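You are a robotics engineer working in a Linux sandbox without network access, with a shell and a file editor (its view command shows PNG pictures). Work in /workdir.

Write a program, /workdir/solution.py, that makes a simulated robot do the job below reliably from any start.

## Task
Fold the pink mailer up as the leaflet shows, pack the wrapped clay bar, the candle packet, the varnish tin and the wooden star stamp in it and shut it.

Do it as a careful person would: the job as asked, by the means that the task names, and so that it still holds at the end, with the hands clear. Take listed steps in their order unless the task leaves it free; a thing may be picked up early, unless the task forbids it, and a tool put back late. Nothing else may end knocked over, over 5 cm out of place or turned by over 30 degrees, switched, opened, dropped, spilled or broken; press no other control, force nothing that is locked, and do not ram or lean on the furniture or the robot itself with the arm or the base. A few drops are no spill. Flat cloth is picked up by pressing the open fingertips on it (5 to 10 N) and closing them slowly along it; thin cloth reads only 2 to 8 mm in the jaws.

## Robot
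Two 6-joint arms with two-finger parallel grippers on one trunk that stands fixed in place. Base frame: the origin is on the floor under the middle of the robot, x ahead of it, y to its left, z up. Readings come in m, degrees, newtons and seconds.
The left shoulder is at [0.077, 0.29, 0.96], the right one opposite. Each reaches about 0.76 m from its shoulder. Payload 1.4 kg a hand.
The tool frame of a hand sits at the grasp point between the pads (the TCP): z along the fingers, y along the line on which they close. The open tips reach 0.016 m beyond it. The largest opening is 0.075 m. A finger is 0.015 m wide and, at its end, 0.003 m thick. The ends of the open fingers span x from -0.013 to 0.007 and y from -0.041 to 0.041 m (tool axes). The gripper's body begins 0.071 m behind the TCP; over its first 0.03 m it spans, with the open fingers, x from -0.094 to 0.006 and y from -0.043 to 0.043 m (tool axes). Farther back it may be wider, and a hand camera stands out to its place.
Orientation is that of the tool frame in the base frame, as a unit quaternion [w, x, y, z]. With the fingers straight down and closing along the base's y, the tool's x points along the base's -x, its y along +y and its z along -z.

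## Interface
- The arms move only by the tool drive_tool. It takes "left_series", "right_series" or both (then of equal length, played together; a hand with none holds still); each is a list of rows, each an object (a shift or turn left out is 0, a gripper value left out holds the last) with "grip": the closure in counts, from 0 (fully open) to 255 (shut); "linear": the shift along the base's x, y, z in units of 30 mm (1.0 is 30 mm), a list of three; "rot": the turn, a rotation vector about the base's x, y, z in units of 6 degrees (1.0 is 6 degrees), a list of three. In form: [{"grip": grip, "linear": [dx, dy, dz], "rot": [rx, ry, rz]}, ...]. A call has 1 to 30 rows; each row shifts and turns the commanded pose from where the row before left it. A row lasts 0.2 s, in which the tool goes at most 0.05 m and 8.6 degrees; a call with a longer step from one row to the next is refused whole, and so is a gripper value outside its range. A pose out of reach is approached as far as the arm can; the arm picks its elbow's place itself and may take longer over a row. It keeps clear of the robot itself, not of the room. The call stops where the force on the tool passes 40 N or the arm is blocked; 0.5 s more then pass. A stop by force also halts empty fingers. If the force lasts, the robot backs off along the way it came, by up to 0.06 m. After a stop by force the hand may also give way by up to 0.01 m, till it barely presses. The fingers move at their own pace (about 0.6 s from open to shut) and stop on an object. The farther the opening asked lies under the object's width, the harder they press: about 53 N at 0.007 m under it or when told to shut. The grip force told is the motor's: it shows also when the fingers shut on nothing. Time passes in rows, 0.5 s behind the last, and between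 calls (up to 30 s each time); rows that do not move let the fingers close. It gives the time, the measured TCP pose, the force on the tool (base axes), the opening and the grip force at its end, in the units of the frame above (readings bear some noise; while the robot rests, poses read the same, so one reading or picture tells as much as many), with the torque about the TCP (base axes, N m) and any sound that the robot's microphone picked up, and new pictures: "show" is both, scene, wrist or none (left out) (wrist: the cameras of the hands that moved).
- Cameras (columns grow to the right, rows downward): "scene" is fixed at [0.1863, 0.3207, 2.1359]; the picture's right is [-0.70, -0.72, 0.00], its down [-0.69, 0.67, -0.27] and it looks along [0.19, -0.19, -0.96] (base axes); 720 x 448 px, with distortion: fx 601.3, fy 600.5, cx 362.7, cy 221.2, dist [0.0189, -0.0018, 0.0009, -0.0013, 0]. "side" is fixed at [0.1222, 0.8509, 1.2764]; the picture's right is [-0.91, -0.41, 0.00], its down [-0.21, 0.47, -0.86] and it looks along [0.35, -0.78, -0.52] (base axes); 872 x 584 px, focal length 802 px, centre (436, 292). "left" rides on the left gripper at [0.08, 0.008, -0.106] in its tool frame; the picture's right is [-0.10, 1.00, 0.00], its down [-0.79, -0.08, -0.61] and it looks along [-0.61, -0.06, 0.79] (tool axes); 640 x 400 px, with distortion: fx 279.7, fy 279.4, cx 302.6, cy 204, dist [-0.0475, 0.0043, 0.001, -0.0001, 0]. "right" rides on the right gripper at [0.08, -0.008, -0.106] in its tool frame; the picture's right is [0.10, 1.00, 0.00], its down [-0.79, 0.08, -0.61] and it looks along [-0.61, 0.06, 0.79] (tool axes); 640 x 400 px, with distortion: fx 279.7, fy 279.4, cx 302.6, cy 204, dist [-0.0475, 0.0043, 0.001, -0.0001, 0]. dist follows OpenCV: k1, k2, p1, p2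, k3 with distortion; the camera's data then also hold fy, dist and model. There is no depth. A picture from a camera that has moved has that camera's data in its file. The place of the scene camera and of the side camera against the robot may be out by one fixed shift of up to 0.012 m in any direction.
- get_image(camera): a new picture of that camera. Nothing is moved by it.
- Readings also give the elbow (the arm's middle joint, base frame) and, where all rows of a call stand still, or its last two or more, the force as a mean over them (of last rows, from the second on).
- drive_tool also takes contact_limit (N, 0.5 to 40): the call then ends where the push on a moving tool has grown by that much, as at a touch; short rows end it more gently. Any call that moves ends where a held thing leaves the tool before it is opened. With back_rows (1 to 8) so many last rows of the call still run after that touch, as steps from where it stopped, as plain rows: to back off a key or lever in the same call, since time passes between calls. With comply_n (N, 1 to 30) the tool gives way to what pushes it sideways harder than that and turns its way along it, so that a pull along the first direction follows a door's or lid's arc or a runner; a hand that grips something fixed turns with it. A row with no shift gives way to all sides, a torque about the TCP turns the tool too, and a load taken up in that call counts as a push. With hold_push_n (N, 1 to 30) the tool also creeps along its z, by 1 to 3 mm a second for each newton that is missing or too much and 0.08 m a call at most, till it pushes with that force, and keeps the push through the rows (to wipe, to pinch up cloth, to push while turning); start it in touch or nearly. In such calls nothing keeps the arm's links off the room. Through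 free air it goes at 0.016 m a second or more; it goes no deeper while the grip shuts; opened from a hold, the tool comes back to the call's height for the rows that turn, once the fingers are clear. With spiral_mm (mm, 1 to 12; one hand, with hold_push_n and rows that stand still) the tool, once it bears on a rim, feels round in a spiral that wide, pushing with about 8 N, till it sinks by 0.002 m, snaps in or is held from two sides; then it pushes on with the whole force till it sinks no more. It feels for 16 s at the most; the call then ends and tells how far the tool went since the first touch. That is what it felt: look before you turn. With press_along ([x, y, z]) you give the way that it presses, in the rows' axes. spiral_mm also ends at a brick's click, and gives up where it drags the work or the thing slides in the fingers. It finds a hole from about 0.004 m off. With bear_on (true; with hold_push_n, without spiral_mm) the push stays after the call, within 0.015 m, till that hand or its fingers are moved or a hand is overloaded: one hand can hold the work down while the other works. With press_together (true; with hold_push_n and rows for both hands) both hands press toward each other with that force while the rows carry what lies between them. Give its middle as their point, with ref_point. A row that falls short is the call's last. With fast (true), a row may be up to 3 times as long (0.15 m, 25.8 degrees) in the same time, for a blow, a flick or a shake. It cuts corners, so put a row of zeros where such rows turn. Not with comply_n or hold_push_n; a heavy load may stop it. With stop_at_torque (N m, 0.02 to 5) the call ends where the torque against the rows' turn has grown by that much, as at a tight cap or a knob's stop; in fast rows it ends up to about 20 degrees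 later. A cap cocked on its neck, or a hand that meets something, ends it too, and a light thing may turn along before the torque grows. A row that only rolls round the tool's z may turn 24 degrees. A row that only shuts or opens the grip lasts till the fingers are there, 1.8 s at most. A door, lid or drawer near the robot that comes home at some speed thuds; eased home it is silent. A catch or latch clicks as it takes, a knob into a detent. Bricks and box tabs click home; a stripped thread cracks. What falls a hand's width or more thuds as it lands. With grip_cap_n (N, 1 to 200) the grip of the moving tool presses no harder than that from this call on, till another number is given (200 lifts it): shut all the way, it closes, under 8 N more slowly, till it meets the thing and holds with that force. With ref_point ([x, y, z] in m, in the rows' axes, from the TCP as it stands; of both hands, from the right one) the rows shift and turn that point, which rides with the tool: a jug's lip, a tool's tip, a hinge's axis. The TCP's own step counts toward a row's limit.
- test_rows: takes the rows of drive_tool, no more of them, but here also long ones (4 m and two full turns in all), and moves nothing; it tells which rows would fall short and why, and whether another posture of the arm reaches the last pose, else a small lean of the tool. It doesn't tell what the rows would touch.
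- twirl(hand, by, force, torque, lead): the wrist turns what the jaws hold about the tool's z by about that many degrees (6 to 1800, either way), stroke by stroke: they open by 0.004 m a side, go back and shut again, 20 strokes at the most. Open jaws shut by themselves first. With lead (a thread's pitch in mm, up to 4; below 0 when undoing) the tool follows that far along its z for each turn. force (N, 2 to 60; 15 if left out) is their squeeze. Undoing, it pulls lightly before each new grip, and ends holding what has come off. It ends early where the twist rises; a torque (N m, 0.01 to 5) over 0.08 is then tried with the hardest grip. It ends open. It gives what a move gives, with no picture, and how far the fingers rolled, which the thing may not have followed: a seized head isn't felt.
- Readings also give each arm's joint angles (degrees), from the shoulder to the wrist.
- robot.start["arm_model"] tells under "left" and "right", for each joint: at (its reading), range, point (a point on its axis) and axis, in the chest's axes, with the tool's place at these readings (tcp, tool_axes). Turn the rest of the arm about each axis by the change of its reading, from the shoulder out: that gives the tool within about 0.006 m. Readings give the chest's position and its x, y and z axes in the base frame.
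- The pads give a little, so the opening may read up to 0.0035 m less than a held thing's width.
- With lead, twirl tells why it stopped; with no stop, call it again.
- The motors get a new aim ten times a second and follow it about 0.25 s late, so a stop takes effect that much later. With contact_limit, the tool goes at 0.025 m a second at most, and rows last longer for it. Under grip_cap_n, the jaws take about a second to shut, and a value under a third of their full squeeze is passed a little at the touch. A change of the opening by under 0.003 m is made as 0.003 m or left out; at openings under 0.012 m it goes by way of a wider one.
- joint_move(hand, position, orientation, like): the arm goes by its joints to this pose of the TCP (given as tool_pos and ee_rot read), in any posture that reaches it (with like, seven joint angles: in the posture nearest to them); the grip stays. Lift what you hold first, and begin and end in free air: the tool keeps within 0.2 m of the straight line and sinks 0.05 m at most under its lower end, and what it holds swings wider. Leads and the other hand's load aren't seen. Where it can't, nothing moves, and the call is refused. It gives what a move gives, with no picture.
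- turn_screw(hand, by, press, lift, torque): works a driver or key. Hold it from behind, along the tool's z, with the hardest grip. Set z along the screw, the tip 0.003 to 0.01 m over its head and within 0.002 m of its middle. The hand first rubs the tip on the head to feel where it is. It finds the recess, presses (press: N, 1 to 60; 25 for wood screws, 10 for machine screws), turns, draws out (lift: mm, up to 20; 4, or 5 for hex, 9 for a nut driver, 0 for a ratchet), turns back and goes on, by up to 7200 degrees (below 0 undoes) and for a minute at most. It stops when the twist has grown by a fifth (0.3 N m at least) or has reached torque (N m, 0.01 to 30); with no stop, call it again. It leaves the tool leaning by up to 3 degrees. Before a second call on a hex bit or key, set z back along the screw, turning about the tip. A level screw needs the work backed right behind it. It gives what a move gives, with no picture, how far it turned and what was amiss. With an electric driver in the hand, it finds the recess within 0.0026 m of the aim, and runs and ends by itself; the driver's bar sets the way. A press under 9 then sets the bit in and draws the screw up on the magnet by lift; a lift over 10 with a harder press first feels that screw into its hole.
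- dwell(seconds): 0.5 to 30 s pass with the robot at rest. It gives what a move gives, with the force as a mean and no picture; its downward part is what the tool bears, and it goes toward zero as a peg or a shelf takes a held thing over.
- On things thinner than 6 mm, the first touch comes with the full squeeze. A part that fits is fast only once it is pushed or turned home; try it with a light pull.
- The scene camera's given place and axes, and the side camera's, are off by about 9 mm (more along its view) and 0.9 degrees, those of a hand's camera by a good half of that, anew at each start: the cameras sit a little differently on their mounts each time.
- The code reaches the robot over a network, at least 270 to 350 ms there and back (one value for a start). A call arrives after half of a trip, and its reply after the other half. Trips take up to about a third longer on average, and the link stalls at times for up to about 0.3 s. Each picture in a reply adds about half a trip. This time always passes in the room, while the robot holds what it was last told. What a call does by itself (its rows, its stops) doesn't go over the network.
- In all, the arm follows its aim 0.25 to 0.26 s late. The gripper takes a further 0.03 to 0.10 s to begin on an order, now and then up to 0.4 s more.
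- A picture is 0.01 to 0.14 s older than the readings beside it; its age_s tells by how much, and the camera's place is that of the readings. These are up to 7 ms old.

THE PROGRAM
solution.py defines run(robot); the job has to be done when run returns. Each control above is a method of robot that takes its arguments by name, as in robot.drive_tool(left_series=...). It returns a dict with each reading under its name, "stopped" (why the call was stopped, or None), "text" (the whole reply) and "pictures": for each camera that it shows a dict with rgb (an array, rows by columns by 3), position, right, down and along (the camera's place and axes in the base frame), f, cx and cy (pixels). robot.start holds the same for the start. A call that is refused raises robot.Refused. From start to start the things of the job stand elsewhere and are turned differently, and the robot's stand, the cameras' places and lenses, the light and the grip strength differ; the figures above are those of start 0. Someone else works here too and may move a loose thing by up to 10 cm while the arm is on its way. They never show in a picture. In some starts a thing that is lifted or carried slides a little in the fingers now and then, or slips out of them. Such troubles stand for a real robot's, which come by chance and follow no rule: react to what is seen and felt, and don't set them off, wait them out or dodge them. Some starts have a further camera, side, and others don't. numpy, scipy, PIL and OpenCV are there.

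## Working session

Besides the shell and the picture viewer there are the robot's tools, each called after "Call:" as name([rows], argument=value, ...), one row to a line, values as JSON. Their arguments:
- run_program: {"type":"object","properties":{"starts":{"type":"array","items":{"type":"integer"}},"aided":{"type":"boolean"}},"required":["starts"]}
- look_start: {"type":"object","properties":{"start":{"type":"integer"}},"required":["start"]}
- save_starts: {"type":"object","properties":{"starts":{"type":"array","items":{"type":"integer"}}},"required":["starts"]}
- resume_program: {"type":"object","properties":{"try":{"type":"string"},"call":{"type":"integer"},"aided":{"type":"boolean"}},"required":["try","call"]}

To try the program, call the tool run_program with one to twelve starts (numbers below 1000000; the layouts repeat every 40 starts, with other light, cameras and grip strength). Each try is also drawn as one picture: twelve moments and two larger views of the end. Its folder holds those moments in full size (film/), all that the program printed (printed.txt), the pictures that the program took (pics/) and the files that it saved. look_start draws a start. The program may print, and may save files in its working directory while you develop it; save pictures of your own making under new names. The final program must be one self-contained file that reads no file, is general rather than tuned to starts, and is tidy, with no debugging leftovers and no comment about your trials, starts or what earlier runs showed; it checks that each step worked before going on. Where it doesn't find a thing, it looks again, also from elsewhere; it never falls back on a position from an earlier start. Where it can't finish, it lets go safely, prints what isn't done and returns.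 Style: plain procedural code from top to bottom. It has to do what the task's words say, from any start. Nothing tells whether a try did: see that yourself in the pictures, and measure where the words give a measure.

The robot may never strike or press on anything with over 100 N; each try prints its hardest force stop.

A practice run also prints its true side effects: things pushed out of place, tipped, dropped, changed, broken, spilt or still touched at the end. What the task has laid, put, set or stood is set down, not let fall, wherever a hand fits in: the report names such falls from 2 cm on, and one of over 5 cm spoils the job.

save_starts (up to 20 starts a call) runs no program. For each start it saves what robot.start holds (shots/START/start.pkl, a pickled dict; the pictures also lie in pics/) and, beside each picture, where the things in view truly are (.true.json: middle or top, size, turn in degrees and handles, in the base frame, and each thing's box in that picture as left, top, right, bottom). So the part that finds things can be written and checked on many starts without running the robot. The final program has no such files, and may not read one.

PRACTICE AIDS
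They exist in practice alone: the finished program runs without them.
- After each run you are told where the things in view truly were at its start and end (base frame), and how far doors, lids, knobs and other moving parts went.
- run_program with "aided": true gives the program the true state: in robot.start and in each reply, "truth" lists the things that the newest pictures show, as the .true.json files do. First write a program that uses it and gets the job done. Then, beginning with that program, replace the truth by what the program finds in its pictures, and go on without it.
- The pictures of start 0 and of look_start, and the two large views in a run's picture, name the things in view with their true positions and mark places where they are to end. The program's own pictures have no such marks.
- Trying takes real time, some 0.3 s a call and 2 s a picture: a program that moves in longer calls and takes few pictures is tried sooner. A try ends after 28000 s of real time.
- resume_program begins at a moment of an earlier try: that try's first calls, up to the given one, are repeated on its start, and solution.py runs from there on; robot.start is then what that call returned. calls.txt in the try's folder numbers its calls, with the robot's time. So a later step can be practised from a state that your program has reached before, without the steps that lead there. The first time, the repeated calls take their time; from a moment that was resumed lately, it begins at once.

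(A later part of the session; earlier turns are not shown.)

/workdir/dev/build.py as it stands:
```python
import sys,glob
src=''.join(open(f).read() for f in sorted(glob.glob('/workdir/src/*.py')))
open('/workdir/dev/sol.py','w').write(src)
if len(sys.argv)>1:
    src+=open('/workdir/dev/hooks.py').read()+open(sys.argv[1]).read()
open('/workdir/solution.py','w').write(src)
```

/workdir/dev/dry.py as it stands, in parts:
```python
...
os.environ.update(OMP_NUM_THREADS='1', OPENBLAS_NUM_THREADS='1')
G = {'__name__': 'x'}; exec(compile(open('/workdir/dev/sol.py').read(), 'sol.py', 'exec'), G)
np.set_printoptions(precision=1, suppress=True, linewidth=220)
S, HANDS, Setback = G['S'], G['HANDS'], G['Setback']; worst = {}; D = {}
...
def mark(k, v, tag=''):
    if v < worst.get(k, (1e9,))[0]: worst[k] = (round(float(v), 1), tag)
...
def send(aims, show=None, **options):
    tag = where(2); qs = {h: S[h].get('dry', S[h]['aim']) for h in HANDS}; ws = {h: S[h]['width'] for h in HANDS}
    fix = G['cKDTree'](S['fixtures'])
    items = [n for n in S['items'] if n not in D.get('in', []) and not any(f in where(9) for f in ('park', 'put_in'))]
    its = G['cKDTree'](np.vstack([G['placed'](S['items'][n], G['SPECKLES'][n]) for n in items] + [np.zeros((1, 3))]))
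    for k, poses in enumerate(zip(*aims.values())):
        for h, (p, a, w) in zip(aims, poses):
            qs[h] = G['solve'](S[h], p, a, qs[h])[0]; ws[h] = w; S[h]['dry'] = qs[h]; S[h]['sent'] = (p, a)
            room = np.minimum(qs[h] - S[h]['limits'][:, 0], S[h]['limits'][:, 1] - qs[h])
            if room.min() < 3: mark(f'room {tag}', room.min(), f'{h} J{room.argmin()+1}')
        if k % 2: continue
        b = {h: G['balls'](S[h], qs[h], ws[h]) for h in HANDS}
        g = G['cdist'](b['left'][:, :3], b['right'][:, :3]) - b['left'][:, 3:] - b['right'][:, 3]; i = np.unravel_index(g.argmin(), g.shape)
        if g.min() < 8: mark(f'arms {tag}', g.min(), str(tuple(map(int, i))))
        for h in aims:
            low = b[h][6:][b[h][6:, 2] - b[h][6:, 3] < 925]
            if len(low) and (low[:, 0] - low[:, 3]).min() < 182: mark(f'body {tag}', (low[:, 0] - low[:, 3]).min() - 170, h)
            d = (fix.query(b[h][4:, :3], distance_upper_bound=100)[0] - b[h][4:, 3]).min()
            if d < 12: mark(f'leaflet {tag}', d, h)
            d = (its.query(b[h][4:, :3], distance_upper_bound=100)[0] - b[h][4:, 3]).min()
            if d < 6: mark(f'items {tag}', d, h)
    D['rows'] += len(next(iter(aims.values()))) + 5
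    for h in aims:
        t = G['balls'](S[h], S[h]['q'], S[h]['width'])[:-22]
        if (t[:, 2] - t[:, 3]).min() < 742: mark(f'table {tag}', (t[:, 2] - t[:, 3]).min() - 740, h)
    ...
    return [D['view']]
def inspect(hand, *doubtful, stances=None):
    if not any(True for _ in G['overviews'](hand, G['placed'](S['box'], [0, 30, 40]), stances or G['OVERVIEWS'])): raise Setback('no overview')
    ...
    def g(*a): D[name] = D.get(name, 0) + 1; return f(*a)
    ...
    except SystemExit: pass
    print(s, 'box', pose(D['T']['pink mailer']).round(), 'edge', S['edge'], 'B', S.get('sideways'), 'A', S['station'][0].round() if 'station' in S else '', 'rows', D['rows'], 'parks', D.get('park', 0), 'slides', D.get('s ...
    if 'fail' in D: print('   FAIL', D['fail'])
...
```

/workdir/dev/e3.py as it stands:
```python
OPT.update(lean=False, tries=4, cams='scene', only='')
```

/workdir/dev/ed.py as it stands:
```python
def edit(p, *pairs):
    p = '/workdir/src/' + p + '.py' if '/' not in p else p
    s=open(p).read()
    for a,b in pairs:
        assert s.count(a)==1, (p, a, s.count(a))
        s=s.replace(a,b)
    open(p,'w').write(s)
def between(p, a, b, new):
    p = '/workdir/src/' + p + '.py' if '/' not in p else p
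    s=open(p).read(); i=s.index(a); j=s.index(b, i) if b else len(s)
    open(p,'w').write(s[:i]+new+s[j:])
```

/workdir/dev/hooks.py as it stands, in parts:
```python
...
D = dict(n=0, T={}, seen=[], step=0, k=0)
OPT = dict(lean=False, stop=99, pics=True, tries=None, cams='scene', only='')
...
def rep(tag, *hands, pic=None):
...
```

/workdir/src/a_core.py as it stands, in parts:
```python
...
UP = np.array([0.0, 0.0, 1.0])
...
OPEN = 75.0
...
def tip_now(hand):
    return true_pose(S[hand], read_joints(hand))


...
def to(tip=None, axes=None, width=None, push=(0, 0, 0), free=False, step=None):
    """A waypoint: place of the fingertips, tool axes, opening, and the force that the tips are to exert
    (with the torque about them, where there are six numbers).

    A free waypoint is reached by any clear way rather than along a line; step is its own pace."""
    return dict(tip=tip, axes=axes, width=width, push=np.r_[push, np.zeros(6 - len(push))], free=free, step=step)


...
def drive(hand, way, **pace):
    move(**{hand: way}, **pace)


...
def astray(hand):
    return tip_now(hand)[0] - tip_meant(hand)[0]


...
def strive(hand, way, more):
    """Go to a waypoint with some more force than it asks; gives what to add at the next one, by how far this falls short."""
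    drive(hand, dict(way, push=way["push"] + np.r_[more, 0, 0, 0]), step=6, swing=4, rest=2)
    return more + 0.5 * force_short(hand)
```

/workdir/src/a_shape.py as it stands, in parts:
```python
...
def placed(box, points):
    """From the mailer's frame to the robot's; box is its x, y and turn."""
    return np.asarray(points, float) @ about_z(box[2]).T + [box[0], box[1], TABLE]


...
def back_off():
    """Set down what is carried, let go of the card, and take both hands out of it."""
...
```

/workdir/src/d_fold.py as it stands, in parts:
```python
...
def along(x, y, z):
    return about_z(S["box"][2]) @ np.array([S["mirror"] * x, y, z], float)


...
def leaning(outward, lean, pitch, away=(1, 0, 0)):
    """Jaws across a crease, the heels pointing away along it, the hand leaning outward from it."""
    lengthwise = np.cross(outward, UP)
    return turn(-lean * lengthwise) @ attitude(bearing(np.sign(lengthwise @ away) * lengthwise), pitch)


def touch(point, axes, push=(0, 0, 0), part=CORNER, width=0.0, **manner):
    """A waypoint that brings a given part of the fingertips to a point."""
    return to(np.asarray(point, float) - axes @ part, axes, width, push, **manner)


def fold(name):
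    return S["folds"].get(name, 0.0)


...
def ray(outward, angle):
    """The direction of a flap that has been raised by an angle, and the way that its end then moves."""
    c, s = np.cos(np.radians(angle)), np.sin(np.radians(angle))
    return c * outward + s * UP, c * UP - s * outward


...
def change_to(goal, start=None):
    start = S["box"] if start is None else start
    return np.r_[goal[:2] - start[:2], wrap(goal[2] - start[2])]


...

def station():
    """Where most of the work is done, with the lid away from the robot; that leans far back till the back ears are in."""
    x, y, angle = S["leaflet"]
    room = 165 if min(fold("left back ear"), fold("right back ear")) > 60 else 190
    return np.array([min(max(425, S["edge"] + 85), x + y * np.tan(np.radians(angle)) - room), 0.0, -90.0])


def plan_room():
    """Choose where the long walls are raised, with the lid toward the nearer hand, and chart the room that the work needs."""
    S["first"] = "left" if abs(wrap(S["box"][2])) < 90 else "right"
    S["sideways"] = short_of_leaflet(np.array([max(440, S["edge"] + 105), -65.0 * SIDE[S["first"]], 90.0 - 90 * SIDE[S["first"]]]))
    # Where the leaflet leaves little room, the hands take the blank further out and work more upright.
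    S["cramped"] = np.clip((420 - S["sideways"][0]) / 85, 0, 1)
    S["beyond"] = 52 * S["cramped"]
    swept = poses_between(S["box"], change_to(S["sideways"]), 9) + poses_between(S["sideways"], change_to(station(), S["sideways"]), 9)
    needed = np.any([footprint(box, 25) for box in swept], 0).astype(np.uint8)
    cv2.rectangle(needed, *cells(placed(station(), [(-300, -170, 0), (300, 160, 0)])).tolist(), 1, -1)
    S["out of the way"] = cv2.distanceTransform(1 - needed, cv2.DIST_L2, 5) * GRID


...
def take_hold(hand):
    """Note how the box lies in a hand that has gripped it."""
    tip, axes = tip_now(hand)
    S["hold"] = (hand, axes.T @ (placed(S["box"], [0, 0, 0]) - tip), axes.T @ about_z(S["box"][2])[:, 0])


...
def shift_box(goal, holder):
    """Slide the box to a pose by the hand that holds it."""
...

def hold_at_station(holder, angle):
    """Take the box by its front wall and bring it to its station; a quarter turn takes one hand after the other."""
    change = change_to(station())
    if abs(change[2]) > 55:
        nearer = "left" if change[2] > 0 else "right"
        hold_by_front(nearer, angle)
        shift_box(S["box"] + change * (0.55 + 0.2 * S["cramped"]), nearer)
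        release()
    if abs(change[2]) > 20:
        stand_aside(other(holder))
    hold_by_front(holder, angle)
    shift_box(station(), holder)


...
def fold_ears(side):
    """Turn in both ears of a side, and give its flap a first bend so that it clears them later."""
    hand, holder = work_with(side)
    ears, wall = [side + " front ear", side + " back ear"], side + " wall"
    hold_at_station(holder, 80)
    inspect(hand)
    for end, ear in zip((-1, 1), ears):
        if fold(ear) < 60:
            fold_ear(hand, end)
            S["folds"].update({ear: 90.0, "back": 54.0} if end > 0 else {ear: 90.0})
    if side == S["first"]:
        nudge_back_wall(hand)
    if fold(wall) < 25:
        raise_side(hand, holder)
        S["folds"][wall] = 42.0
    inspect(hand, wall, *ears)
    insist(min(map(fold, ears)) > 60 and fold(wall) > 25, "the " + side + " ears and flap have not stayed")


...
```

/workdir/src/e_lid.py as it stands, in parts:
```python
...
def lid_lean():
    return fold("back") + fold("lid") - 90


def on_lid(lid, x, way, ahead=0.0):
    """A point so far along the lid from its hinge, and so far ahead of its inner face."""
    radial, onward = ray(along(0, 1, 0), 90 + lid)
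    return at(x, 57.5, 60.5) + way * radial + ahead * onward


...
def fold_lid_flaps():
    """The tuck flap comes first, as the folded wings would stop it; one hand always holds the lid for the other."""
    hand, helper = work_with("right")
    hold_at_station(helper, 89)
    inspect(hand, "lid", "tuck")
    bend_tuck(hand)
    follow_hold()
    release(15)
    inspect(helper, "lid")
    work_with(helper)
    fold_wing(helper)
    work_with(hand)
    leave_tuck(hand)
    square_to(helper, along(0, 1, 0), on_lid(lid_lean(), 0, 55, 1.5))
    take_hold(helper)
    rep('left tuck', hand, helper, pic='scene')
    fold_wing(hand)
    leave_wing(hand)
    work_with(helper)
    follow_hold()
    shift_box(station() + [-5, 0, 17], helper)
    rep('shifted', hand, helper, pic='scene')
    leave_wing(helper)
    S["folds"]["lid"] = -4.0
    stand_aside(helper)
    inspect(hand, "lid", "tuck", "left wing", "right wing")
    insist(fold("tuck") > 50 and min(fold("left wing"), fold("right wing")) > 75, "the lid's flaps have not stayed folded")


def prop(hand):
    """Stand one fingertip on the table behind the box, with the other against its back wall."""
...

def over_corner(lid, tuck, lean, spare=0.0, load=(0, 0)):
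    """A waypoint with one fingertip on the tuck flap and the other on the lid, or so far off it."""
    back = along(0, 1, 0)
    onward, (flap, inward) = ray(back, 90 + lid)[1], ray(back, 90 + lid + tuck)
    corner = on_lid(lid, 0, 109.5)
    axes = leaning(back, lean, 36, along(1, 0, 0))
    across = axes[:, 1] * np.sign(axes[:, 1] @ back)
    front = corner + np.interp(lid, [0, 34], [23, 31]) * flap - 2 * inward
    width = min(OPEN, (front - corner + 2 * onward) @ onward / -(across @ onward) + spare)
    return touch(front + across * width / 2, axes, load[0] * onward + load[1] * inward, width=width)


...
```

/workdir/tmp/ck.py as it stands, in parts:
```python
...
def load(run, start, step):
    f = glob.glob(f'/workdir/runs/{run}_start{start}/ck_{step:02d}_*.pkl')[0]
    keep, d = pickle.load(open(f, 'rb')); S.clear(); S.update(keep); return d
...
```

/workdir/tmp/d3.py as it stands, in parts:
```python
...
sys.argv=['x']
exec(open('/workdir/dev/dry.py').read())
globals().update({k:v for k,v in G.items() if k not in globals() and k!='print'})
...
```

```bash
cd /workdir; cat > tmp/ed14.py <<'EOF'
import sys; sys.path.insert(0,'/workdir/dev')
from ed import *
between('e_lid', 'def over_corner', '    tip, axes = tip_now(hand)\n    rear', '''def over_corner(lid, tuck, reach, spare=0.0, load=(0, 0)):
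    """A waypoint with one fingertip so far down the tuck flap, and the other on the lid or so far off it."""
    back = along(0, 1, 0)
    onward, (flap, inward) = ray(back, 90 + lid)[1], ray(back, 90 + lid + tuck)
    corner = on_lid(lid, 0, 109.5)
    axes = leaning(back, np.interp(lid + tuck, [56, 84, 126, 160, 184], [-22, -7, -2, -12, -33]), 36, along(1, 0, 0))
    across = axes[:, 1] * np.sign(axes[:, 1] @ back)
    front = corner + reach * flap - 2 * inward
    width = min(OPEN, (front - corner + 2 * onward) @ onward / -(across @ onward) + spare)
    return touch(front + across * width / 2, axes, load[0] * onward + load[1] * inward, width=width)


# The lid's lean, the tuck flap's angle, the gap behind the rear finger, and the forces on lid and flap.
CLOSING = [(8, 76, 20, 0, 1.5), (20, 84, 14, 0, 2), (34, 92, 8, 0, 3), (42, 102, 2, 0.5, 4), (48, 112, 0, 1.5, 5),
           (55, 113, 0, 2.5, 5.5), (62, 113, 0, 3.5, 5.5), (68, 113, 0, 4, 5.5)] + 3 * [(71, 113, 0, 4, 5.5)]


def guide_tuck_in(hand):
    """Bring the lid down with the tuck flap held back, till its end is inside the front wall; then press on the lid alone.

    A lid that is already half down gives way easily, so the finger then takes the flap near its end."""
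    first, box, more = lid_lean(), S["box"], np.zeros(3)
    slack = np.clip((first - 5) / 35, 0, 1)
    start = over_corner(first, fold("tuck"), 23 + 19 * slack, 24)
    drive(hand, [to(start["tip"] + 40 * UP, start["axes"], start["width"], free=True), dict(start, step=8)])
    for lid, tuck, spare, down, inward in CLOSING:
        # The box gives way till it bears on the prop.
        S["box"] = box + np.interp(lid, [34, 48], [0, 6.5]) * along(0, 1, 0)
        reach, early = np.interp(lid, [0, 34], [23, 31]), slack * np.interp(lid, [42, 62], [1, 0])
        way = over_corner(max(lid, first + 0.15 * (tuck - 70)), tuck, reach + early * (42 - reach), spare + 8 * early, (down - early, inward))
        more = strive(hand, way, more) * (lid > 30)
        rep(f'close {lid, tuck} {more}', hand, pic='scene')
        if lid > 70 and astray(hand)[2] < 3:
            break
''')
edit('/workdir/dev/dry.py', ("def inspect(hand, *doubtful, stances=None):", "def inspect(hand, *doubtful, stances=None, seek=True):"),
 ("S['station'][0].round() if 'station' in S else ''", "G['station']()[0].round() if 'leaflet' in S else ''"),
 ("        if g.min() < 8: mark(f'arms {tag}'", "        if g.min() < 18: mark(f'arms {tag}'"),
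 ("    D['rows'] += len(", """    for h in aims:
        lag = np.linalg.norm(S[h]['sent'][0] - G['chain'](S[h], S[h]['q'])[0])
        if lag > 55: mark(f'lag {tag}', -lag, h)
    D['rows'] += len("""))
EOF
python3 tmp/ed14.py; python3 dev/build.py dev/e3.py; export OMP_NUM_THREADS=1 OPENBLAS_NUM_THREADS=1; (python3 dev/dry.py 34 3 > tmp/d1.txt 2>&1 &) ; python3 dev/dry.py 24 17 > tmp/d2.txt 2>&1; sleep 3; cat tmp/d1.txt tmp/d2.txt | cut -c1-170
```

```text
34 box [ 398. -140.  112.] edge 180 B [331.3  65.  180. ] A 420.0 rows 4827 parks 2 slides 2 17s
     body lay_blank:2240>slide_blank:1586 -3.2 left
     lag raise_long_walls:1689>hold_down:1593 -93.5 left
     body <genexpr>:1665>scoop:1621 10.4 right
     arms raise_long_walls:1701 17.2 (17, 34)
     arms raise_long_walls:1705 15.4 (17, 17)
     lag raise_long_walls:1705 -102.5 right
     lag hold_at_station:1790>hold_by_front:1766 -57.9 left
     lag hold_at_station:1795>hold_by_front:1766 -61.8 left
     lag hold_at_station:1796>shift_box:1782 -57.4 right
     lag fold_ears:1863>raise_side:1843 -58.2 left
     lag hold_by_ears:1969>clamp_ears:1894 -105.1 right
     lag lock_side:2001>seat_side:1940 -110.3 left
     lag lock_side:1981>hold_by_side:1959 -64.4 left
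     body pick_up:1346>travel:565 7.8 left
     body put_in:1434>pick_up:1360 5.9 left
     body put_in:1434>pick_up:1361 9.1 left
     body put_in:1434>pick_up:1364 9.2 left
     body put_in:1434>pick_up:1365 9.0 left
     lag fold_lid_flaps:2094>bend_tuck:2047 -64.6 right
     lag fold_lid_flaps:2094>bend_tuck:2049 -60.9 right
     lag fold_lid_flaps:2094>bend_tuck:2050 -70.3 right
     leaflet shut_lid:2188>prop:2122 5.4 left
     lag shut_lid:2188>prop:2122 -104.6 left
     lag shut_lid:2190>guide_tuck_in:2171 -58.4 right
     lag shut_lid:2191>press_lid:2179 -71.1 right
     leaflet shut_lid:2192>let_go:1502 8.4 left
3 box [ 378.  -62. -104.] edge 195 B [416.  65. 180.] A 425.0 rows 4947 parks 3 slides 3 18s
     body park:1419>pick_up:1360 6.8 right
     body park:1419>pick_up:1361 6.2 right
     body park:1419>pick_up:1364 6.0 right
     body park:1419>pick_up:1365 5.9 right
     lag raise_long_walls:1689>hold_down:1593 -105.0 left
     arms raise_long_walls:1705 16.4 (17, 17)
     lag raise_long_walls:1705 -112.7 right
     lag hold_at_station:1790>hold_by_front:1766 -65.5 left
     lag hold_at_station:1796>shift_box:1782 -59.4 right
     lag fold_ears:1863>raise_side:1843 -61.2 left
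     lag hold_at_station:1795>hold_by_front:1766 -62.3 left
     lag hold_by_ears:1969>clamp_ears:1894 -106.7 right
     lag lock_side:2001>seat_side:1940 -112.2 right
     lag lock_side:1981>hold_by_side:1959 -65.3 left
     lag fold_lid_flaps:2094>bend_tuck:2047 -65.7 right
     lag fold_lid_flaps:2094>bend_tuck:2049 -61.1 right
     lag fold_lid_flaps:2094>bend_tuck:2050 -66.3 right
     lag shut_lid:2188>prop:2122 -105.5 left
     lag shut_lid:2190>guide_tuck_in:2171 -58.6 right
     lag shut_lid:2191>press_lid:2179 -71.7 right
24 box [294. -54. -72.] edge 155 B [358.7 -65.    0. ] A 425.0 rows 4846 parks 2 slides 3 18s
     lag raise_long_walls:1689>hold_down:1593 -96.3 right
     arms raise_long_walls:1701 17.6 (34, 17)
     arms raise_long_walls:1705 13.1 (17, 17)
     lag raise_long_walls:1705 -109.2 left
     arms raise_long_walls:1708 17.8 (17, 17)
     lag hold_at_station:1790>hold_by_front:1766 -58.6 right
     lag hold_at_station:1795>hold_by_front:1766 -62.2 left
     lag hold_at_station:1796>shift_box:1782 -58.1 left
     lag fold_ears:1863>raise_side:1843 -59.3 right
     lag hold_by_ears:1969>clamp_ears:1894 -106.4 left
     lag lock_side:2001>seat_side:1940 -111.9 left
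     lag lock_side:1981>hold_by_side:1959 -65.1 right
     lag fold_lid_flaps:2094>bend_tuck:2047 -65.5 right
     lag fold_lid_flaps:2094>bend_tuck:2049 -61.0 right
     lag fold_lid_flaps:2094>bend_tuck:2050 -66.9 right
     lag shut_lid:2188>prop:2122 -105.5 left
     lag shut_lid:2190>guide_tuck_in:2171 -58.6 right
     lag shut_lid:2191>press_lid:2179 -71.6 right
17 box [313. -55. -79.] edge 200 B [424.9 -65.    0. ] A 425.0 rows 4966 parks 3 slides 3 20s
     lag raise_long_walls:1689>hold_down:1593 -106.1 right
     arms raise_long_walls:1705 16.9 (17, 17)
     lag raise_long_walls:1705 -113.9 left
     lag hold_at_station:1790>hold_by_front:1766 -66.5 right
     lag hold_at_station:1791>shift_box:1782 -56.4 right
     lag hold_at_station:1796>shift_box:1782 -59.4 left
     lag fold_ears:1863>raise_side:1843 -61.2 right
     lag hold_at_station:1795>hold_by_front:1766 -62.3 left
     lag hold_by_ears:1969>clamp_ears:1894 -106.7 left
     lag lock_side:2001>seat_side:1940 -112.3 left
     lag lock_side:1981>hold_by_side:1959 -65.3 right
     lag fold_lid_flaps:2094>bend_tuck:2047 -65.9 right
     lag fold_lid_flaps:2094>bend_tuck:2049 -61.1 right
     lag fold_lid_flaps:2094>bend_tuck:2050 -66.1 right
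     lag shut_lid:2188>prop:2122 -105.5 left
     lag shut_lid:2190>guide_tuck_in:2171 -58.6 right
     lag shut_lid:2191>press_lid:2179 -71.7 right
```

```bash
cd /workdir; cat > tmp/ed15.py <<'EOF'
import sys; sys.path.insert(0,'/workdir/dev')
from ed import *
between('d_fold', 'def station():', 'def plan_room', '''def station(room=165):
    """Where most of the work is done, with the lid away from the robot and at least so much room to the leaflet."""
    x, y, angle = S["leaflet"]
    return np.array([min(max(425, S["edge"] + 85), x + y * np.tan(np.radians(angle)) - room), 0.0, -90.0])


''')
edit('d_fold',
 ('def hold_at_station(holder, angle):', 'def hold_at_station(holder, angle, room=165):'),
 ('change = change_to(station())', 'change = change_to(station(room))'),
 ('shift_box(station(), holder)', 'shift_box(station(room), holder)'),
 ('hold_at_station(holder, 80)', 'hold_at_station(holder, 80, 190)'),
 ('change_to(station(), S["sideways"])', 'change_to(station(190), S["sideways"])'),
 ('placed(station(), [(-300, -170, 0), (300, 160, 0)])', 'placed(station(190), [(-300, -170, 0), (300, 160, 0)])'))
edit('e_lid', ('shift_box(station() + [-5, 0, 17], helper)', 'shift_box(station(190) + [-5, 0, 17], helper)'))
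EOF
python3 tmp/ed15.py; cat > dev/e5.py <<'EOF'
OPT.update(lean=False, tries=5, cams='scene', only='')
_guide = guide_tuck_in
def guide_tuck_in(hand):
    global CLOSING
    keep = CLOSING
    if int(os.getcwd().split('start')[-1]) % 3 == 0 and not D.get('spoilt'):
        D['spoilt'] = True; print('SPOILING')
        CLOSING = [(l, min(t, 88), *r) for l, t, *r in keep]
    try: _guide(hand)
    finally: CLOSING = keep
EOF
python3 dev/build.py dev/e5.py; export OMP_NUM_THREADS=1 OPENBLAS_NUM_THREADS=1; python3 dev/dry.py 32 | grep -v lag; for r in 074 083 088 089; do ls -d runs/${r}_* | sed 's/.*start//' | awk '{print $1%40}'; done | sort -n | uniq -c | awk '{printf "%s:%s ", $2, $1}'
```

```text
32 box [ 361. -179.   -6.] edge 170 B [366.6 -65.    0. ] A 425.0 rows 4725 parks 2 slides 1 16s
     arms raise_long_walls:1700 17.6 (45, 17)
     arms raise_long_walls:1704 12.1 (17, 17)
     arms raise_long_walls:1707 16.2 (17, 17)
0:1 1:2 2:3 3:3 4:1 5:1 6:1 7:1 8:2 9:3 10:2 11:1 12:3 13:1 14:1 15:1 16:1 17:1 18:2 21:1 22:1 24:3 27:1 29:1 32:2 34:2 35:1 38:1 
```

Call:
run_program(starts=[99,100,103,104,105,106,108,110,111,112,113,114], aided=true)

```text
start 99: the program ran to its end; ended at 109 s after 59 calls; force stops 0; side effects: none; picture: runs/092_start99/film.png
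truly, at the start (base frame, m): pink mailer middle [0.513, -0.039, 0.741], turned 123.0 degrees; wrapped clay bar middle [0.367, 0.19, 0.749], turned 53.0 degrees; pink mailer inside top [0.509, -0.041, 0.743], turned 123.0 degrees; candle packet middle [0.564, 0.179, 0.749], turned 4.0 degrees; varnish tin middle [0.264, -0.389, 0.749], turned 164.0 degrees; wooden star stamp middle [0.426, -0.32, 0.749], turned 180.0 degrees; pink mailer right lid wing middle [0.312, -0.045, 0.741], turned to 0.0 degrees (shut 90.0, open 0.0); pink mailer right back ear middle [0.379, 0.011, 0.741], turned to 0.0 degrees (shut 90.0, open 0.0); pink mailer right inner wall middle [0.41, 0.119, 0.741], turned to 0.0 degrees (shut 90.0, open 0.0); pink mailer tuck flap middle [0.302, -0.176, 0.741], turned to -0.0 degrees (shut 90.0, open 0.0); pink mailer right wall top middle [0.428, 0.092, 0.741], turned to 0.0 degrees (shut 90.0, open 0.0); pink mailer right outer wall middle [0.446, 0.064, 0.741], turned to -0.0 degrees (shut 90.0, open 0.0); pink mailer left lid wing middle [0.426, -0.219, 0.741], turned to 0.0 degrees (shut 90.0, open 0.0); pink mailer lid middle [0.37, -0.132, 0.741], turned to -0.0 degrees (shut 90.0, open 0.0); pink mailer back wall middle [0.44, -0.086, 0.741], turned to -0.0 degrees (shut 90.0, open 0.0); pink mailer left back ear middle [0.504, -0.181, 0.741], turned to 0.0 degrees (shut 90.0, open 0.0)
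truly, at the end (base frame, m): pink mailer middle [0.513, -0.039, 0.741], turned 123.0 degrees; wrapped clay bar middle [0.367, 0.19, 0.749], turned 53.0 degrees; pink mailer inside top [0.509, -0.041, 0.743], turned 123.0 degrees; candle packet middle [0.564, 0.179, 0.749], turned 4.0 degrees; varnish tin middle [0.264, -0.389, 0.749], turned 164.0 degrees; wooden star stamp middle [0.426, -0.32, 0.749], turned 180.0 degrees; pink mailer tuck flap middle [0.302, -0.176, 0.741], turned to -0.0 degrees (shut 90.0, open 0.0); pink mailer left lid wing middle [0.426, -0.219, 0.741], turned to 0.0 degrees (shut 90.0, open 0.0); pink mailer lid middle [0.37, -0.132, 0.741], turned to -0.0 degrees (shut 90.0, open 0.0)
truly, parts that move: pink mailer right lid wing turns from 90 (shut) to 0 (open) degrees: 0 at the start, 0 to 0 on the way, 0 at the end; pink mailer right back ear turns from 90 (shut) to 0 (open) degrees: 0 at the start, 0 to 0 on the way, 0 at the end; pink mailer right inner wall turns from 90 (shut) to 0 (open) degrees: 0 at the start, 0 to 0 on the way, 0 at the end; pink mailer tuck flap turns from 90 (shut) to 0 (open) degrees: -0 at the start, -0 to -0 on the way, -0 at the end; pink mailer right wall top turns from 90 (shut) to 0 (open) degrees: 0 at the start, 0 to 0 on the way, 0 at the end; pink mailer right outer wall turns from 90 (shut) to 0 (open) degrees: -0 at the start, -0 to -0 on the way, -0 at the end; pink mailer left lid wing turns from 90 (shut) to 0 (open) degrees: 0 at the start, 0 to 0 on the way, 0 at the end; pink mailer lid turns from 90 (shut) to 0 (open) degrees: -0 at the start, -0 to -0 on the way, -0 at the end

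start 100: the program ran to its end; ended at 102 s after 55 calls; force stops 0; side effects: none; picture: runs/092_start100/film.png
truly, at the start (base frame, m): pink mailer middle [0.416, -0.089, 0.741], turned -99.0 degrees; wrapped clay bar middle [0.344, 0.26, 0.749], turned -151.0 degrees; pink mailer inside top [0.42, -0.09, 0.743], turned -99.0 degrees; candle packet middle [0.558, 0.123, 0.749], turned -131.0 degrees; varnish tin middle [0.432, -0.368, 0.749], turned -175.0 degrees; wooden star stamp middle [0.506, -0.332, 0.749], turned 168.0 degrees; pink mailer right front ear middle [0.315, -0.189, 0.741], turned to -0.0 degrees (shut 90.0, open 0.0); pink mailer right outer wall middle [0.397, -0.21, 0.741], turned to -0.0 degrees (shut 90.0, open 0.0); pink mailer right wall top middle [0.392, -0.243, 0.741], turned to 0.0 degrees (shut 90.0, open 0.0); pink mailer right inner wall middle [0.387, -0.275, 0.741], turned to 0.0 degrees (shut 90.0, open 0.0); pink mailer front wall middle [0.332, -0.076, 0.741], turned to 0.0 degrees (shut 90.0, open 0.0); pink mailer right back ear middle [0.482, -0.216, 0.741], turned to 0.0 degrees (shut 90.0, open 0.0); pink mailer left front ear middle [0.351, 0.038, 0.741], turned to -0.0 degrees (shut 90.0, open 0.0); pink mailer back wall middle [0.502, -0.102, 0.741], turned to -0.0 degrees (shut 90.0, open 0.0); pink mailer left wall top middle [0.441, 0.065, 0.741], turned to 0.0 degrees (shut 90.0, open 0.0); pink mailer left outer wall middle [0.436, 0.033, 0.741], turned to -0.0 degrees (shut 90.0, open 0.0)
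truly, at the end (base frame, m): pink mailer middle [0.416, -0.089, 0.741], turned -99.0 degrees; wrapped clay bar middle [0.344, 0.26, 0.749], turned -151.0 degrees; pink mailer inside top [0.42, -0.09, 0.743], turned -99.0 degrees; candle packet middle [0.558, 0.123, 0.749], turned -131.0 degrees; varnish tin middle [0.432, -0.368, 0.749], turned -175.0 degrees; wooden star stamp middle [0.506, -0.332, 0.749], turned 168.0 degrees; roller hand crank middle [0.444, 0.638, 0.761], turned -82.0 degrees; pink mailer right inner wall middle [0.387, -0.275, 0.741], turned to 0.0 degrees (shut 90.0, open 0.0); pink mailer right wall top middle [0.392, -0.243, 0.741], turned to 0.0 degrees (shut 90.0, open 0.0); pink mailer right outer wall middle [0.397, -0.21, 0.741], turned to -0.0 degrees (shut 90.0, open 0.0); pink mailer right front ear middle [0.315, -0.189, 0.741], turned to -0.0 degrees (shut 90.0, open 0.0); pink mailer right back ear middle [0.482, -0.216, 0.741], turned to 0.0 degrees (shut 90.0, open 0.0); roller side plate middle [0.56, 0.669, 0.758], turned -90.0 degrees; cheek rest middle [0.56, 0.665, 0.746], turned -90.0 degrees
truly, parts that move: pink mailer right front ear turns from 90 (shut) to 0 (open) degrees: -0 at the start, -0 to -0 on the way, -0 at the end; pink mailer right outer wall turns from 90 (shut) to 0 (open) degrees: -0 at the start, -0 to -0 on the way, -0 at the end; pink mailer right wall top turns from 90 (shut) to 0 (open) degrees: 0 at the start, 0 to 0 on the way, 0 at the end; pink mailer right inner wall turns from 90 (shut) to 0 (open) degrees: 0 at the start, 0 to 0 on the way, 0 at the end; pink mailer front wall turns from 90 (shut) to 0 (open) degrees: 0 at the start, 0 to 0 on the way, 0 at the end; pink mailer right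 back ear turns from 90 (shut) to 0 (open) degrees: 0 at the start, 0 to 0 on the way, 0 at the end; pink mailer left front ear turns from 90 (shut) to 0 (open) degrees: -0 at the start, -0 to -0 on the way, -0 at the end; pink mailer back wall turns from 90 (shut) to 0 (open) degrees: -0 at the start, -0 to -0 on the way, -0 at the end

start 103: the program ran to its end; ended at 104 s after 57 calls; force stops 0; side effects: none; picture: runs/092_start103/film.png
truly, at the start (base frame, m): pink mailer middle [0.498, -0.072, 0.741], turned 0.0 degrees; wrapped clay bar middle [0.332, 0.279, 0.749], turned -163.0 degrees; pink mailer inside top [0.498, -0.068, 0.743], turned 0.0 degrees; candle packet middle [0.566, 0.349, 0.749], turned -116.0 degrees; varnish tin middle [0.495, -0.44, 0.749], turned 81.0 degrees; wooden star stamp middle [0.436, -0.322, 0.749], turned -140.0 degrees; pink mailer left front ear middle [0.383, -0.156, 0.741], turned to -0.0 degrees (shut 90.0, open 0.0); pink mailer left wall top middle [0.342, -0.071, 0.741], turned to 0.0 degrees (shut 90.0, open 0.0); pink mailer left inner wall middle [0.31, -0.071, 0.741], turned to 0.0 degrees (shut 90.0, open 0.0); pink mailer left outer wall middle [0.375, -0.071, 0.741], turned to -0.0 degrees (shut 90.0, open 0.0); pink mailer front wall middle [0.497, -0.158, 0.741], turned to 0.0 degrees (shut 90.0, open 0.0); pink mailer left lid wing middle [0.396, 0.1, 0.741], turned to 0.0 degrees (shut 90.0, open 0.0); pink mailer left back ear middle [0.384, 0.013, 0.741], turned to 0.0 degrees (shut 90.0, open 0.0); pink mailer back wall middle [0.499, 0.014, 0.741], turned to -0.0 degrees (shut 90.0, open 0.0); pink mailer right front ear middle [0.612, -0.158, 0.741], turned to -0.0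 degrees (shut 90.0, open 0.0); pink mailer lid middle [0.499, 0.098, 0.741], turned to -0.0 degrees (shut 90.0, open 0.0)
truly, at the end (base frame, m): pink mailer middle [0.498, -0.072, 0.741], turned 0.0 degrees; wrapped clay bar middle [0.332, 0.279, 0.749], turned -163.0 degrees; pink mailer inside top [0.498, -0.068, 0.743], turned 0.0 degrees; candle packet middle [0.566, 0.349, 0.749], turned -116.0 degrees; varnish tin middle [0.495, -0.44, 0.749], turned 81.0 degrees; wooden star stamp middle [0.436, -0.322, 0.749], turned -140.0 degrees; roller hand crank middle [0.444, 0.638, 0.761], turned -82.0 degrees; pink mailer left front ear middle [0.383, -0.156, 0.741], turned to -0.0 degrees (shut 90.0, open 0.0); roller side plate middle [0.56, 0.669, 0.758], turned -90.0 degrees; cheek rest middle [0.56, 0.665, 0.746], turned -90.0 degrees
truly, parts that move: pink mailer left front ear turns from 90 (shut) to 0 (open) degrees: -0 at the start, -0 to -0 on the way, -0 at the end; pink mailer left wall top turns from 90 (shut) to 0 (open) degrees: 0 at the start, 0 to 0 on the way, 0 at the end; pink mailer left inner wall turns from 90 (shut) to 0 (open) degrees: 0 at the start, 0 to 0 on the way, 0 at the end; pink mailer left outer wall turns from 90 (shut) to 0 (open) degrees: -0 at the start, -0 to -0 on the way, -0 at the end; pink mailer front wall turns from 90 (shut) to 0 (open) degrees: 0 at the start, 0 to 0 on the way, 0 at the end; pink mailer left lid wing turns from 90 (shut) to 0 (open) degrees: 0 at the start, 0 to 0 on the way, 0 at the end; pink mailer left back ear turns from 90 (shut) to 0 (open) degrees: 0 at the start, 0 to 0 on the way, 0 at the end; pink mailer back wall turns from 90 (shut) to 0 (open) degrees: -0 at the start, -0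 to -0 on the way, -0 at the end

start 104: the program ran to its end; ended at 102 s after 56 calls; force stops 0; side effects: none; picture: runs/092_start104/film.png
truly, at the start (base frame, m): pink mailer middle [0.294, -0.054, 0.741], turned -72.0 degrees; wrapped clay bar middle [0.468, 0.155, 0.749], turned 5.0 degrees; pink mailer inside top [0.298, -0.052, 0.743], turned -72.0 degrees; candle packet middle [0.313, 0.243, 0.749], turned -18.0 degrees; varnish tin middle [0.263, -0.362, 0.749], turned -39.0 degrees; wooden star stamp middle [0.411, -0.451, 0.749], turned 145.0 degrees; pink mailer left outer wall middle [0.257, 0.064, 0.741], turned to 0.0 degrees (shut 90.0, open 0.0); pink mailer left wall top middle [0.247, 0.095, 0.741], turned to -0.0 degrees (shut 90.0, open 0.0); pink mailer right inner wall middle [0.351, -0.233, 0.742], turned to 0.0 degrees (shut 90.0, open 0.0); pink mailer right wall top middle [0.341, -0.202, 0.742], turned to 0.0 degrees (shut 90.0, open 0.0); pink mailer left back ear middle [0.34, 0.081, 0.742], turned to 0.0 degrees (shut 90.0, open 0.0); pink mailer left inner wall middle [0.237, 0.126, 0.741], turned to -0.0 degrees (shut 90.0, open 0.0); pink mailer right front ear middle [0.248, -0.189, 0.741], turned to -0.0 degrees (shut 90.0, open 0.0); pink mailer right outer wall middle [0.331, -0.171, 0.741], turned to 0.0 degrees (shut 90.0, open 0.0); pink mailer left front ear middle [0.178, 0.03, 0.741], turned to -0.0 degrees (shut 90.0, open 0.0); pink mailer back wall middle [0.376, -0.028, 0.741], turned to -0.0 degrees (shut 90.0, open 0.0)
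truly, at the end (base frame, m): pink mailer middle [0.294, -0.054, 0.741], turned -72.0 degrees; wrapped clay bar middle [0.468, 0.155, 0.749], turned 5.0 degrees; pink mailer inside top [0.298, -0.052, 0.743], turned -72.0 degrees; candle packet middle [0.313, 0.243, 0.749], turned -18.0 degrees; varnish tin middle [0.263, -0.362, 0.749], turned -39.0 degrees; wooden star stamp middle [0.411, -0.451, 0.749], turned 145.0 degrees; pink mailer right inner wall middle [0.351, -0.233, 0.742], turned to 0.0 degrees (shut 90.0, open 0.0); pink mailer right wall top middle [0.341, -0.202, 0.742], turned to 0.0 degrees (shut 90.0, open 0.0); pink mailer right front ear middle [0.248, -0.189, 0.741], turned to -0.0 degrees (shut 90.0, open 0.0); pink mailer right outer wall middle [0.331, -0.171, 0.741], turned to 0.0 degrees (shut 90.0, open 0.0); pink mailer left inner wall middle [0.237, 0.126, 0.741], turned to -0.0 degrees (shut 90.0, open 0.0); pink mailer right back ear middle [0.409, -0.137, 0.742], turned to -0.0 degrees (shut 90.0, open 0.0)
truly, parts that move: pink mailer left outer wall turns from 90 (shut) to 0 (open) degrees: 0 at the start, 0 to 0 on the way, 0 at the end; pink mailer left wall top turns from 90 (shut) to 0 (open) degrees: -0 at the start, -0 to -0 on the way, -0 at the end; pink mailer right inner wall turns from 90 (shut) to 0 (open) degrees: 0 at the start, 0 to 0 on the way, 0 at the end; pink mailer right wall top turns from 90 (shut) to 0 (open) degrees: 0 at the start, 0 to 0 on the way, 0 at the end; pink mailer left back ear turns from 90 (shut) to 0 (open) degrees: 0 at the start, 0 to 0 on the way, 0 at the end; pink mailer left inner wall turns from 90 (shut) to 0 (open) degrees: -0 at the start, -0 to -0 on the way, -0 at the end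; pink mailer right front ear turns from 90 (shut) to 0 (open) degrees: -0 at the start, -0 to -0 on the way, -0 at the end; pink mailer right outer wall turns from 90 (shut) to 0 (open) degrees: 0 at the start, 0 to 0 on the way, 0 at the end

start 105: the program ran to its end; ended at 102 s after 54 calls; force stops 0; side effects: none; picture: runs/092_start105/film.png
truly, at the start (base frame, m): pink mailer middle [0.369, -0.062, 0.741], turned -17.0 degrees; wrapped clay bar middle [0.212, 0.202, 0.749], turned -49.0 degrees; pink mailer inside top [0.37, -0.058, 0.743], turned -17.0 degrees; candle packet middle [0.29, 0.377, 0.749], turned -154.0 degrees; varnish tin middle [0.378, -0.442, 0.749], turned -126.0 degrees; wooden star stamp middle [0.385, -0.265, 0.749], turned 66.0 degrees; pink mailer left back ear middle [0.283, 0.053, 0.741], turned to 0.0 degrees (shut 90.0, open 0.0); pink mailer front wall middle [0.343, -0.144, 0.741], turned to 0.0 degrees (shut 90.0, open 0.0); pink mailer left outer wall middle [0.251, -0.026, 0.741], turned to -0.0 degrees (shut 90.0, open 0.0); pink mailer left wall top middle [0.219, -0.016, 0.741], turned to 0.0 degrees (shut 90.0, open 0.0); pink mailer left inner wall middle [0.189, -0.007, 0.741], turned to 0.0 degrees (shut 90.0, open 0.0); pink mailer left lid wing middle [0.319, 0.132, 0.741], turned to 0.0 degrees (shut 90.0, open 0.0); pink mailer right front ear middle [0.454, -0.176, 0.741], turned to -0.0 degrees (shut 90.0, open 0.0); pink mailer back wall middle [0.394, 0.021, 0.741], turned to -0.0 degrees (shut 90.0, open 0.0); pink mailer left front ear middle [0.234, -0.109, 0.741], turned to -0.0 degrees (shut 90.0, open 0.0); pink mailer lid middle [0.418, 0.101, 0.741], turned to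 -0.0 degrees (shut 90.0, open 0.0)
truly, at the end (base frame, m): pink mailer middle [0.369, -0.062, 0.741], turned -17.0 degrees; wrapped clay bar middle [0.212, 0.202, 0.749], turned -49.0 degrees; pink mailer inside top [0.37, -0.058, 0.743], turned -17.0 degrees; candle packet middle [0.29, 0.377, 0.749], turned -154.0 degrees; varnish tin middle [0.378, -0.442, 0.749], turned -126.0 degrees; wooden star stamp middle [0.385, -0.265, 0.749], turned 66.0 degrees; roller hand crank middle [0.344, 0.689, 0.761], turned -82.0 degrees; roller side plate middle [0.46, 0.719, 0.758], turned -90.0 degrees; cheek rest middle [0.46, 0.715, 0.746], turned -90.0 degrees; pink mailer front wall middle [0.343, -0.144, 0.741], turned to 0.0 degrees (shut 90.0, open 0.0); pink mailer right front ear middle [0.454, -0.176, 0.741], turned to -0.0 degrees (shut 90.0, open 0.0); pink mailer left lid wing middle [0.319, 0.132, 0.741], turned to 0.0 degrees (shut 90.0, open 0.0); pink mailer tuck flap middle [0.442, 0.178, 0.741], turned to -0.0 degrees (shut 90.0, open 0.0); pink mailer left front ear middle [0.234, -0.109, 0.741], turned to -0.0 degrees (shut 90.0, open 0.0)
truly, parts that move: pink mailer left back ear turns from 90 (shut) to 0 (open) degrees: 0 at the start, 0 to 0 on the way, 0 at the end; pink mailer front wall turns from 90 (shut) to 0 (open) degrees: 0 at the start, 0 to 0 on the way, 0 at the end; pink mailer left outer wall turns from 90 (shut) to 0 (open) degrees: -0 at the start, -0 to -0 on the way, -0 at the end; pink mailer left wall top turns from 90 (shut) to 0 (open) degrees: 0 at the start, 0 to 0 on the way, 0 at the end; pink mailer left inner wall turns from 90 (shut) to 0 (open) degrees: 0 at the start, 0 to 0 on the way, 0 at the end; pink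 mailer left lid wing turns from 90 (shut) to 0 (open) degrees: 0 at the start, 0 to 0 on the way, 0 at the end; pink mailer right front ear turns from 90 (shut) to 0 (open) degrees: -0 at the start, -0 to -0 on the way, -0 at the end; pink mailer back wall turns from 90 (shut) to 0 (open) degrees: -0 at the start, -0 to -0 on the way, -0 at the end

start 106: the program ran to its end; ended at 111 s after 63 calls; force stops 0; side effects: none; picture: runs/092_start106/film.png
truly, at the start (base frame, m): pink mailer middle [0.386, -0.062, 0.741], turned -104.0 degrees; wrapped clay bar middle [0.35, 0.214, 0.749], turned -166.0 degrees; pink mailer inside top [0.39, -0.063, 0.743], turned -104.0 degrees; candle packet middle [0.539, 0.119, 0.749], turned -176.0 degrees; varnish tin middle [0.47, -0.339, 0.749], turned 107.0 degrees; wooden star stamp middle [0.568, -0.314, 0.749], turned 101.0 degrees; pink mailer left front ear middle [0.332, 0.07, 0.741], turned to -0.0 degrees (shut 90.0, open 0.0); pink mailer left outer wall middle [0.416, 0.057, 0.741], turned to -0.0 degrees (shut 90.0, open 0.0); pink mailer left wall top middle [0.424, 0.089, 0.741], turned to 0.0 degrees (shut 90.0, open 0.0); pink mailer left inner wall middle [0.432, 0.121, 0.741], turned to 0.0 degrees (shut 90.0, open 0.0); pink mailer front wall middle [0.303, -0.041, 0.741], turned to 0.0 degrees (shut 90.0, open 0.0); pink mailer left back ear middle [0.496, 0.029, 0.741], turned to 0.0 degrees (shut 90.0, open 0.0); pink mailer back wall middle [0.47, -0.083, 0.741], turned to -0.0 degrees (shut 90.0, open 0.0); pink mailer right front ear middle [0.276, -0.153, 0.741], turned to -0.0 degrees (shut 90.0, open 0.0); pink mailer right outer wall middle [0.357, -0.181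, 0.741], turned to -0.0 degrees (shut 90.0, open 0.0); pink mailer left lid wing middle [0.577, -0.003, 0.741], turned to 0.0 degrees (shut 90.0, open 0.0)
truly, at the end (base frame, m): pink mailer middle [0.386, -0.062, 0.741], turned -104.0 degrees; wrapped clay bar middle [0.35, 0.214, 0.749], turned -166.0 degrees; pink mailer inside top [0.39, -0.063, 0.743], turned -104.0 degrees; candle packet middle [0.539, 0.119, 0.749], turned -176.0 degrees; varnish tin middle [0.47, -0.339, 0.749], turned 107.0 degrees; wooden star stamp middle [0.568, -0.314, 0.749], turned 101.0 degrees; roller hand crank middle [0.444, 0.638, 0.761], turned -82.0 degrees; pink mailer right inner wall middle [0.341, -0.245, 0.741], turned to 0.0 degrees (shut 90.0, open 0.0); pink mailer right wall top middle [0.349, -0.213, 0.741], turned to 0.0 degrees (shut 90.0, open 0.0); pink mailer right outer wall middle [0.357, -0.181, 0.741], turned to -0.0 degrees (shut 90.0, open 0.0); pink mailer right front ear middle [0.276, -0.153, 0.741], turned to -0.0 degrees (shut 90.0, open 0.0); pink mailer right back ear middle [0.441, -0.194, 0.741], turned to 0.0 degrees (shut 90.0, open 0.0); roller side plate middle [0.56, 0.669, 0.758], turned -90.0 degrees; cheek rest middle [0.56, 0.665, 0.746], turned -90.0 degrees
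truly, parts that move: pink mailer left front ear turns from 90 (shut) to 0 (open) degrees: -0 at the start, -0 to -0 on the way, -0 at the end; pink mailer left outer wall turns from 90 (shut) to 0 (open) degrees: -0 at the start, -0 to -0 on the way, -0 at the end; pink mailer left wall top turns from 90 (shut) to 0 (open) degrees: 0 at the start, 0 to 0 on the way, 0 at the end; pink mailer left inner wall turns from 90 (shut) to 0 (open) degrees: 0 at the start, 0 to 0 on the way, 0 at the end; pink mailer front wall turns from 90 (shut) to 0 (open) degrees: 0 at the start, 0 to 0 on the way, 0 at the end; pink mailer left back ear turns from 90 (shut) to 0 (open) degrees: 0 at the start, 0 to 0 on the way, 0 at the end; pink mailer back wall turns from 90 (shut) to 0 (open) degrees: -0 at the start, -0 to -0 on the way, -0 at the end; pink mailer right front ear turns from 90 (shut) to 0 (open) degrees: -0 at the start, -0 to -0 on the way, -0 at the end

start 108: the program ran to its end; ended at 102 s after 56 calls; force stops 0; side effects: none; picture: runs/092_start108/film.png
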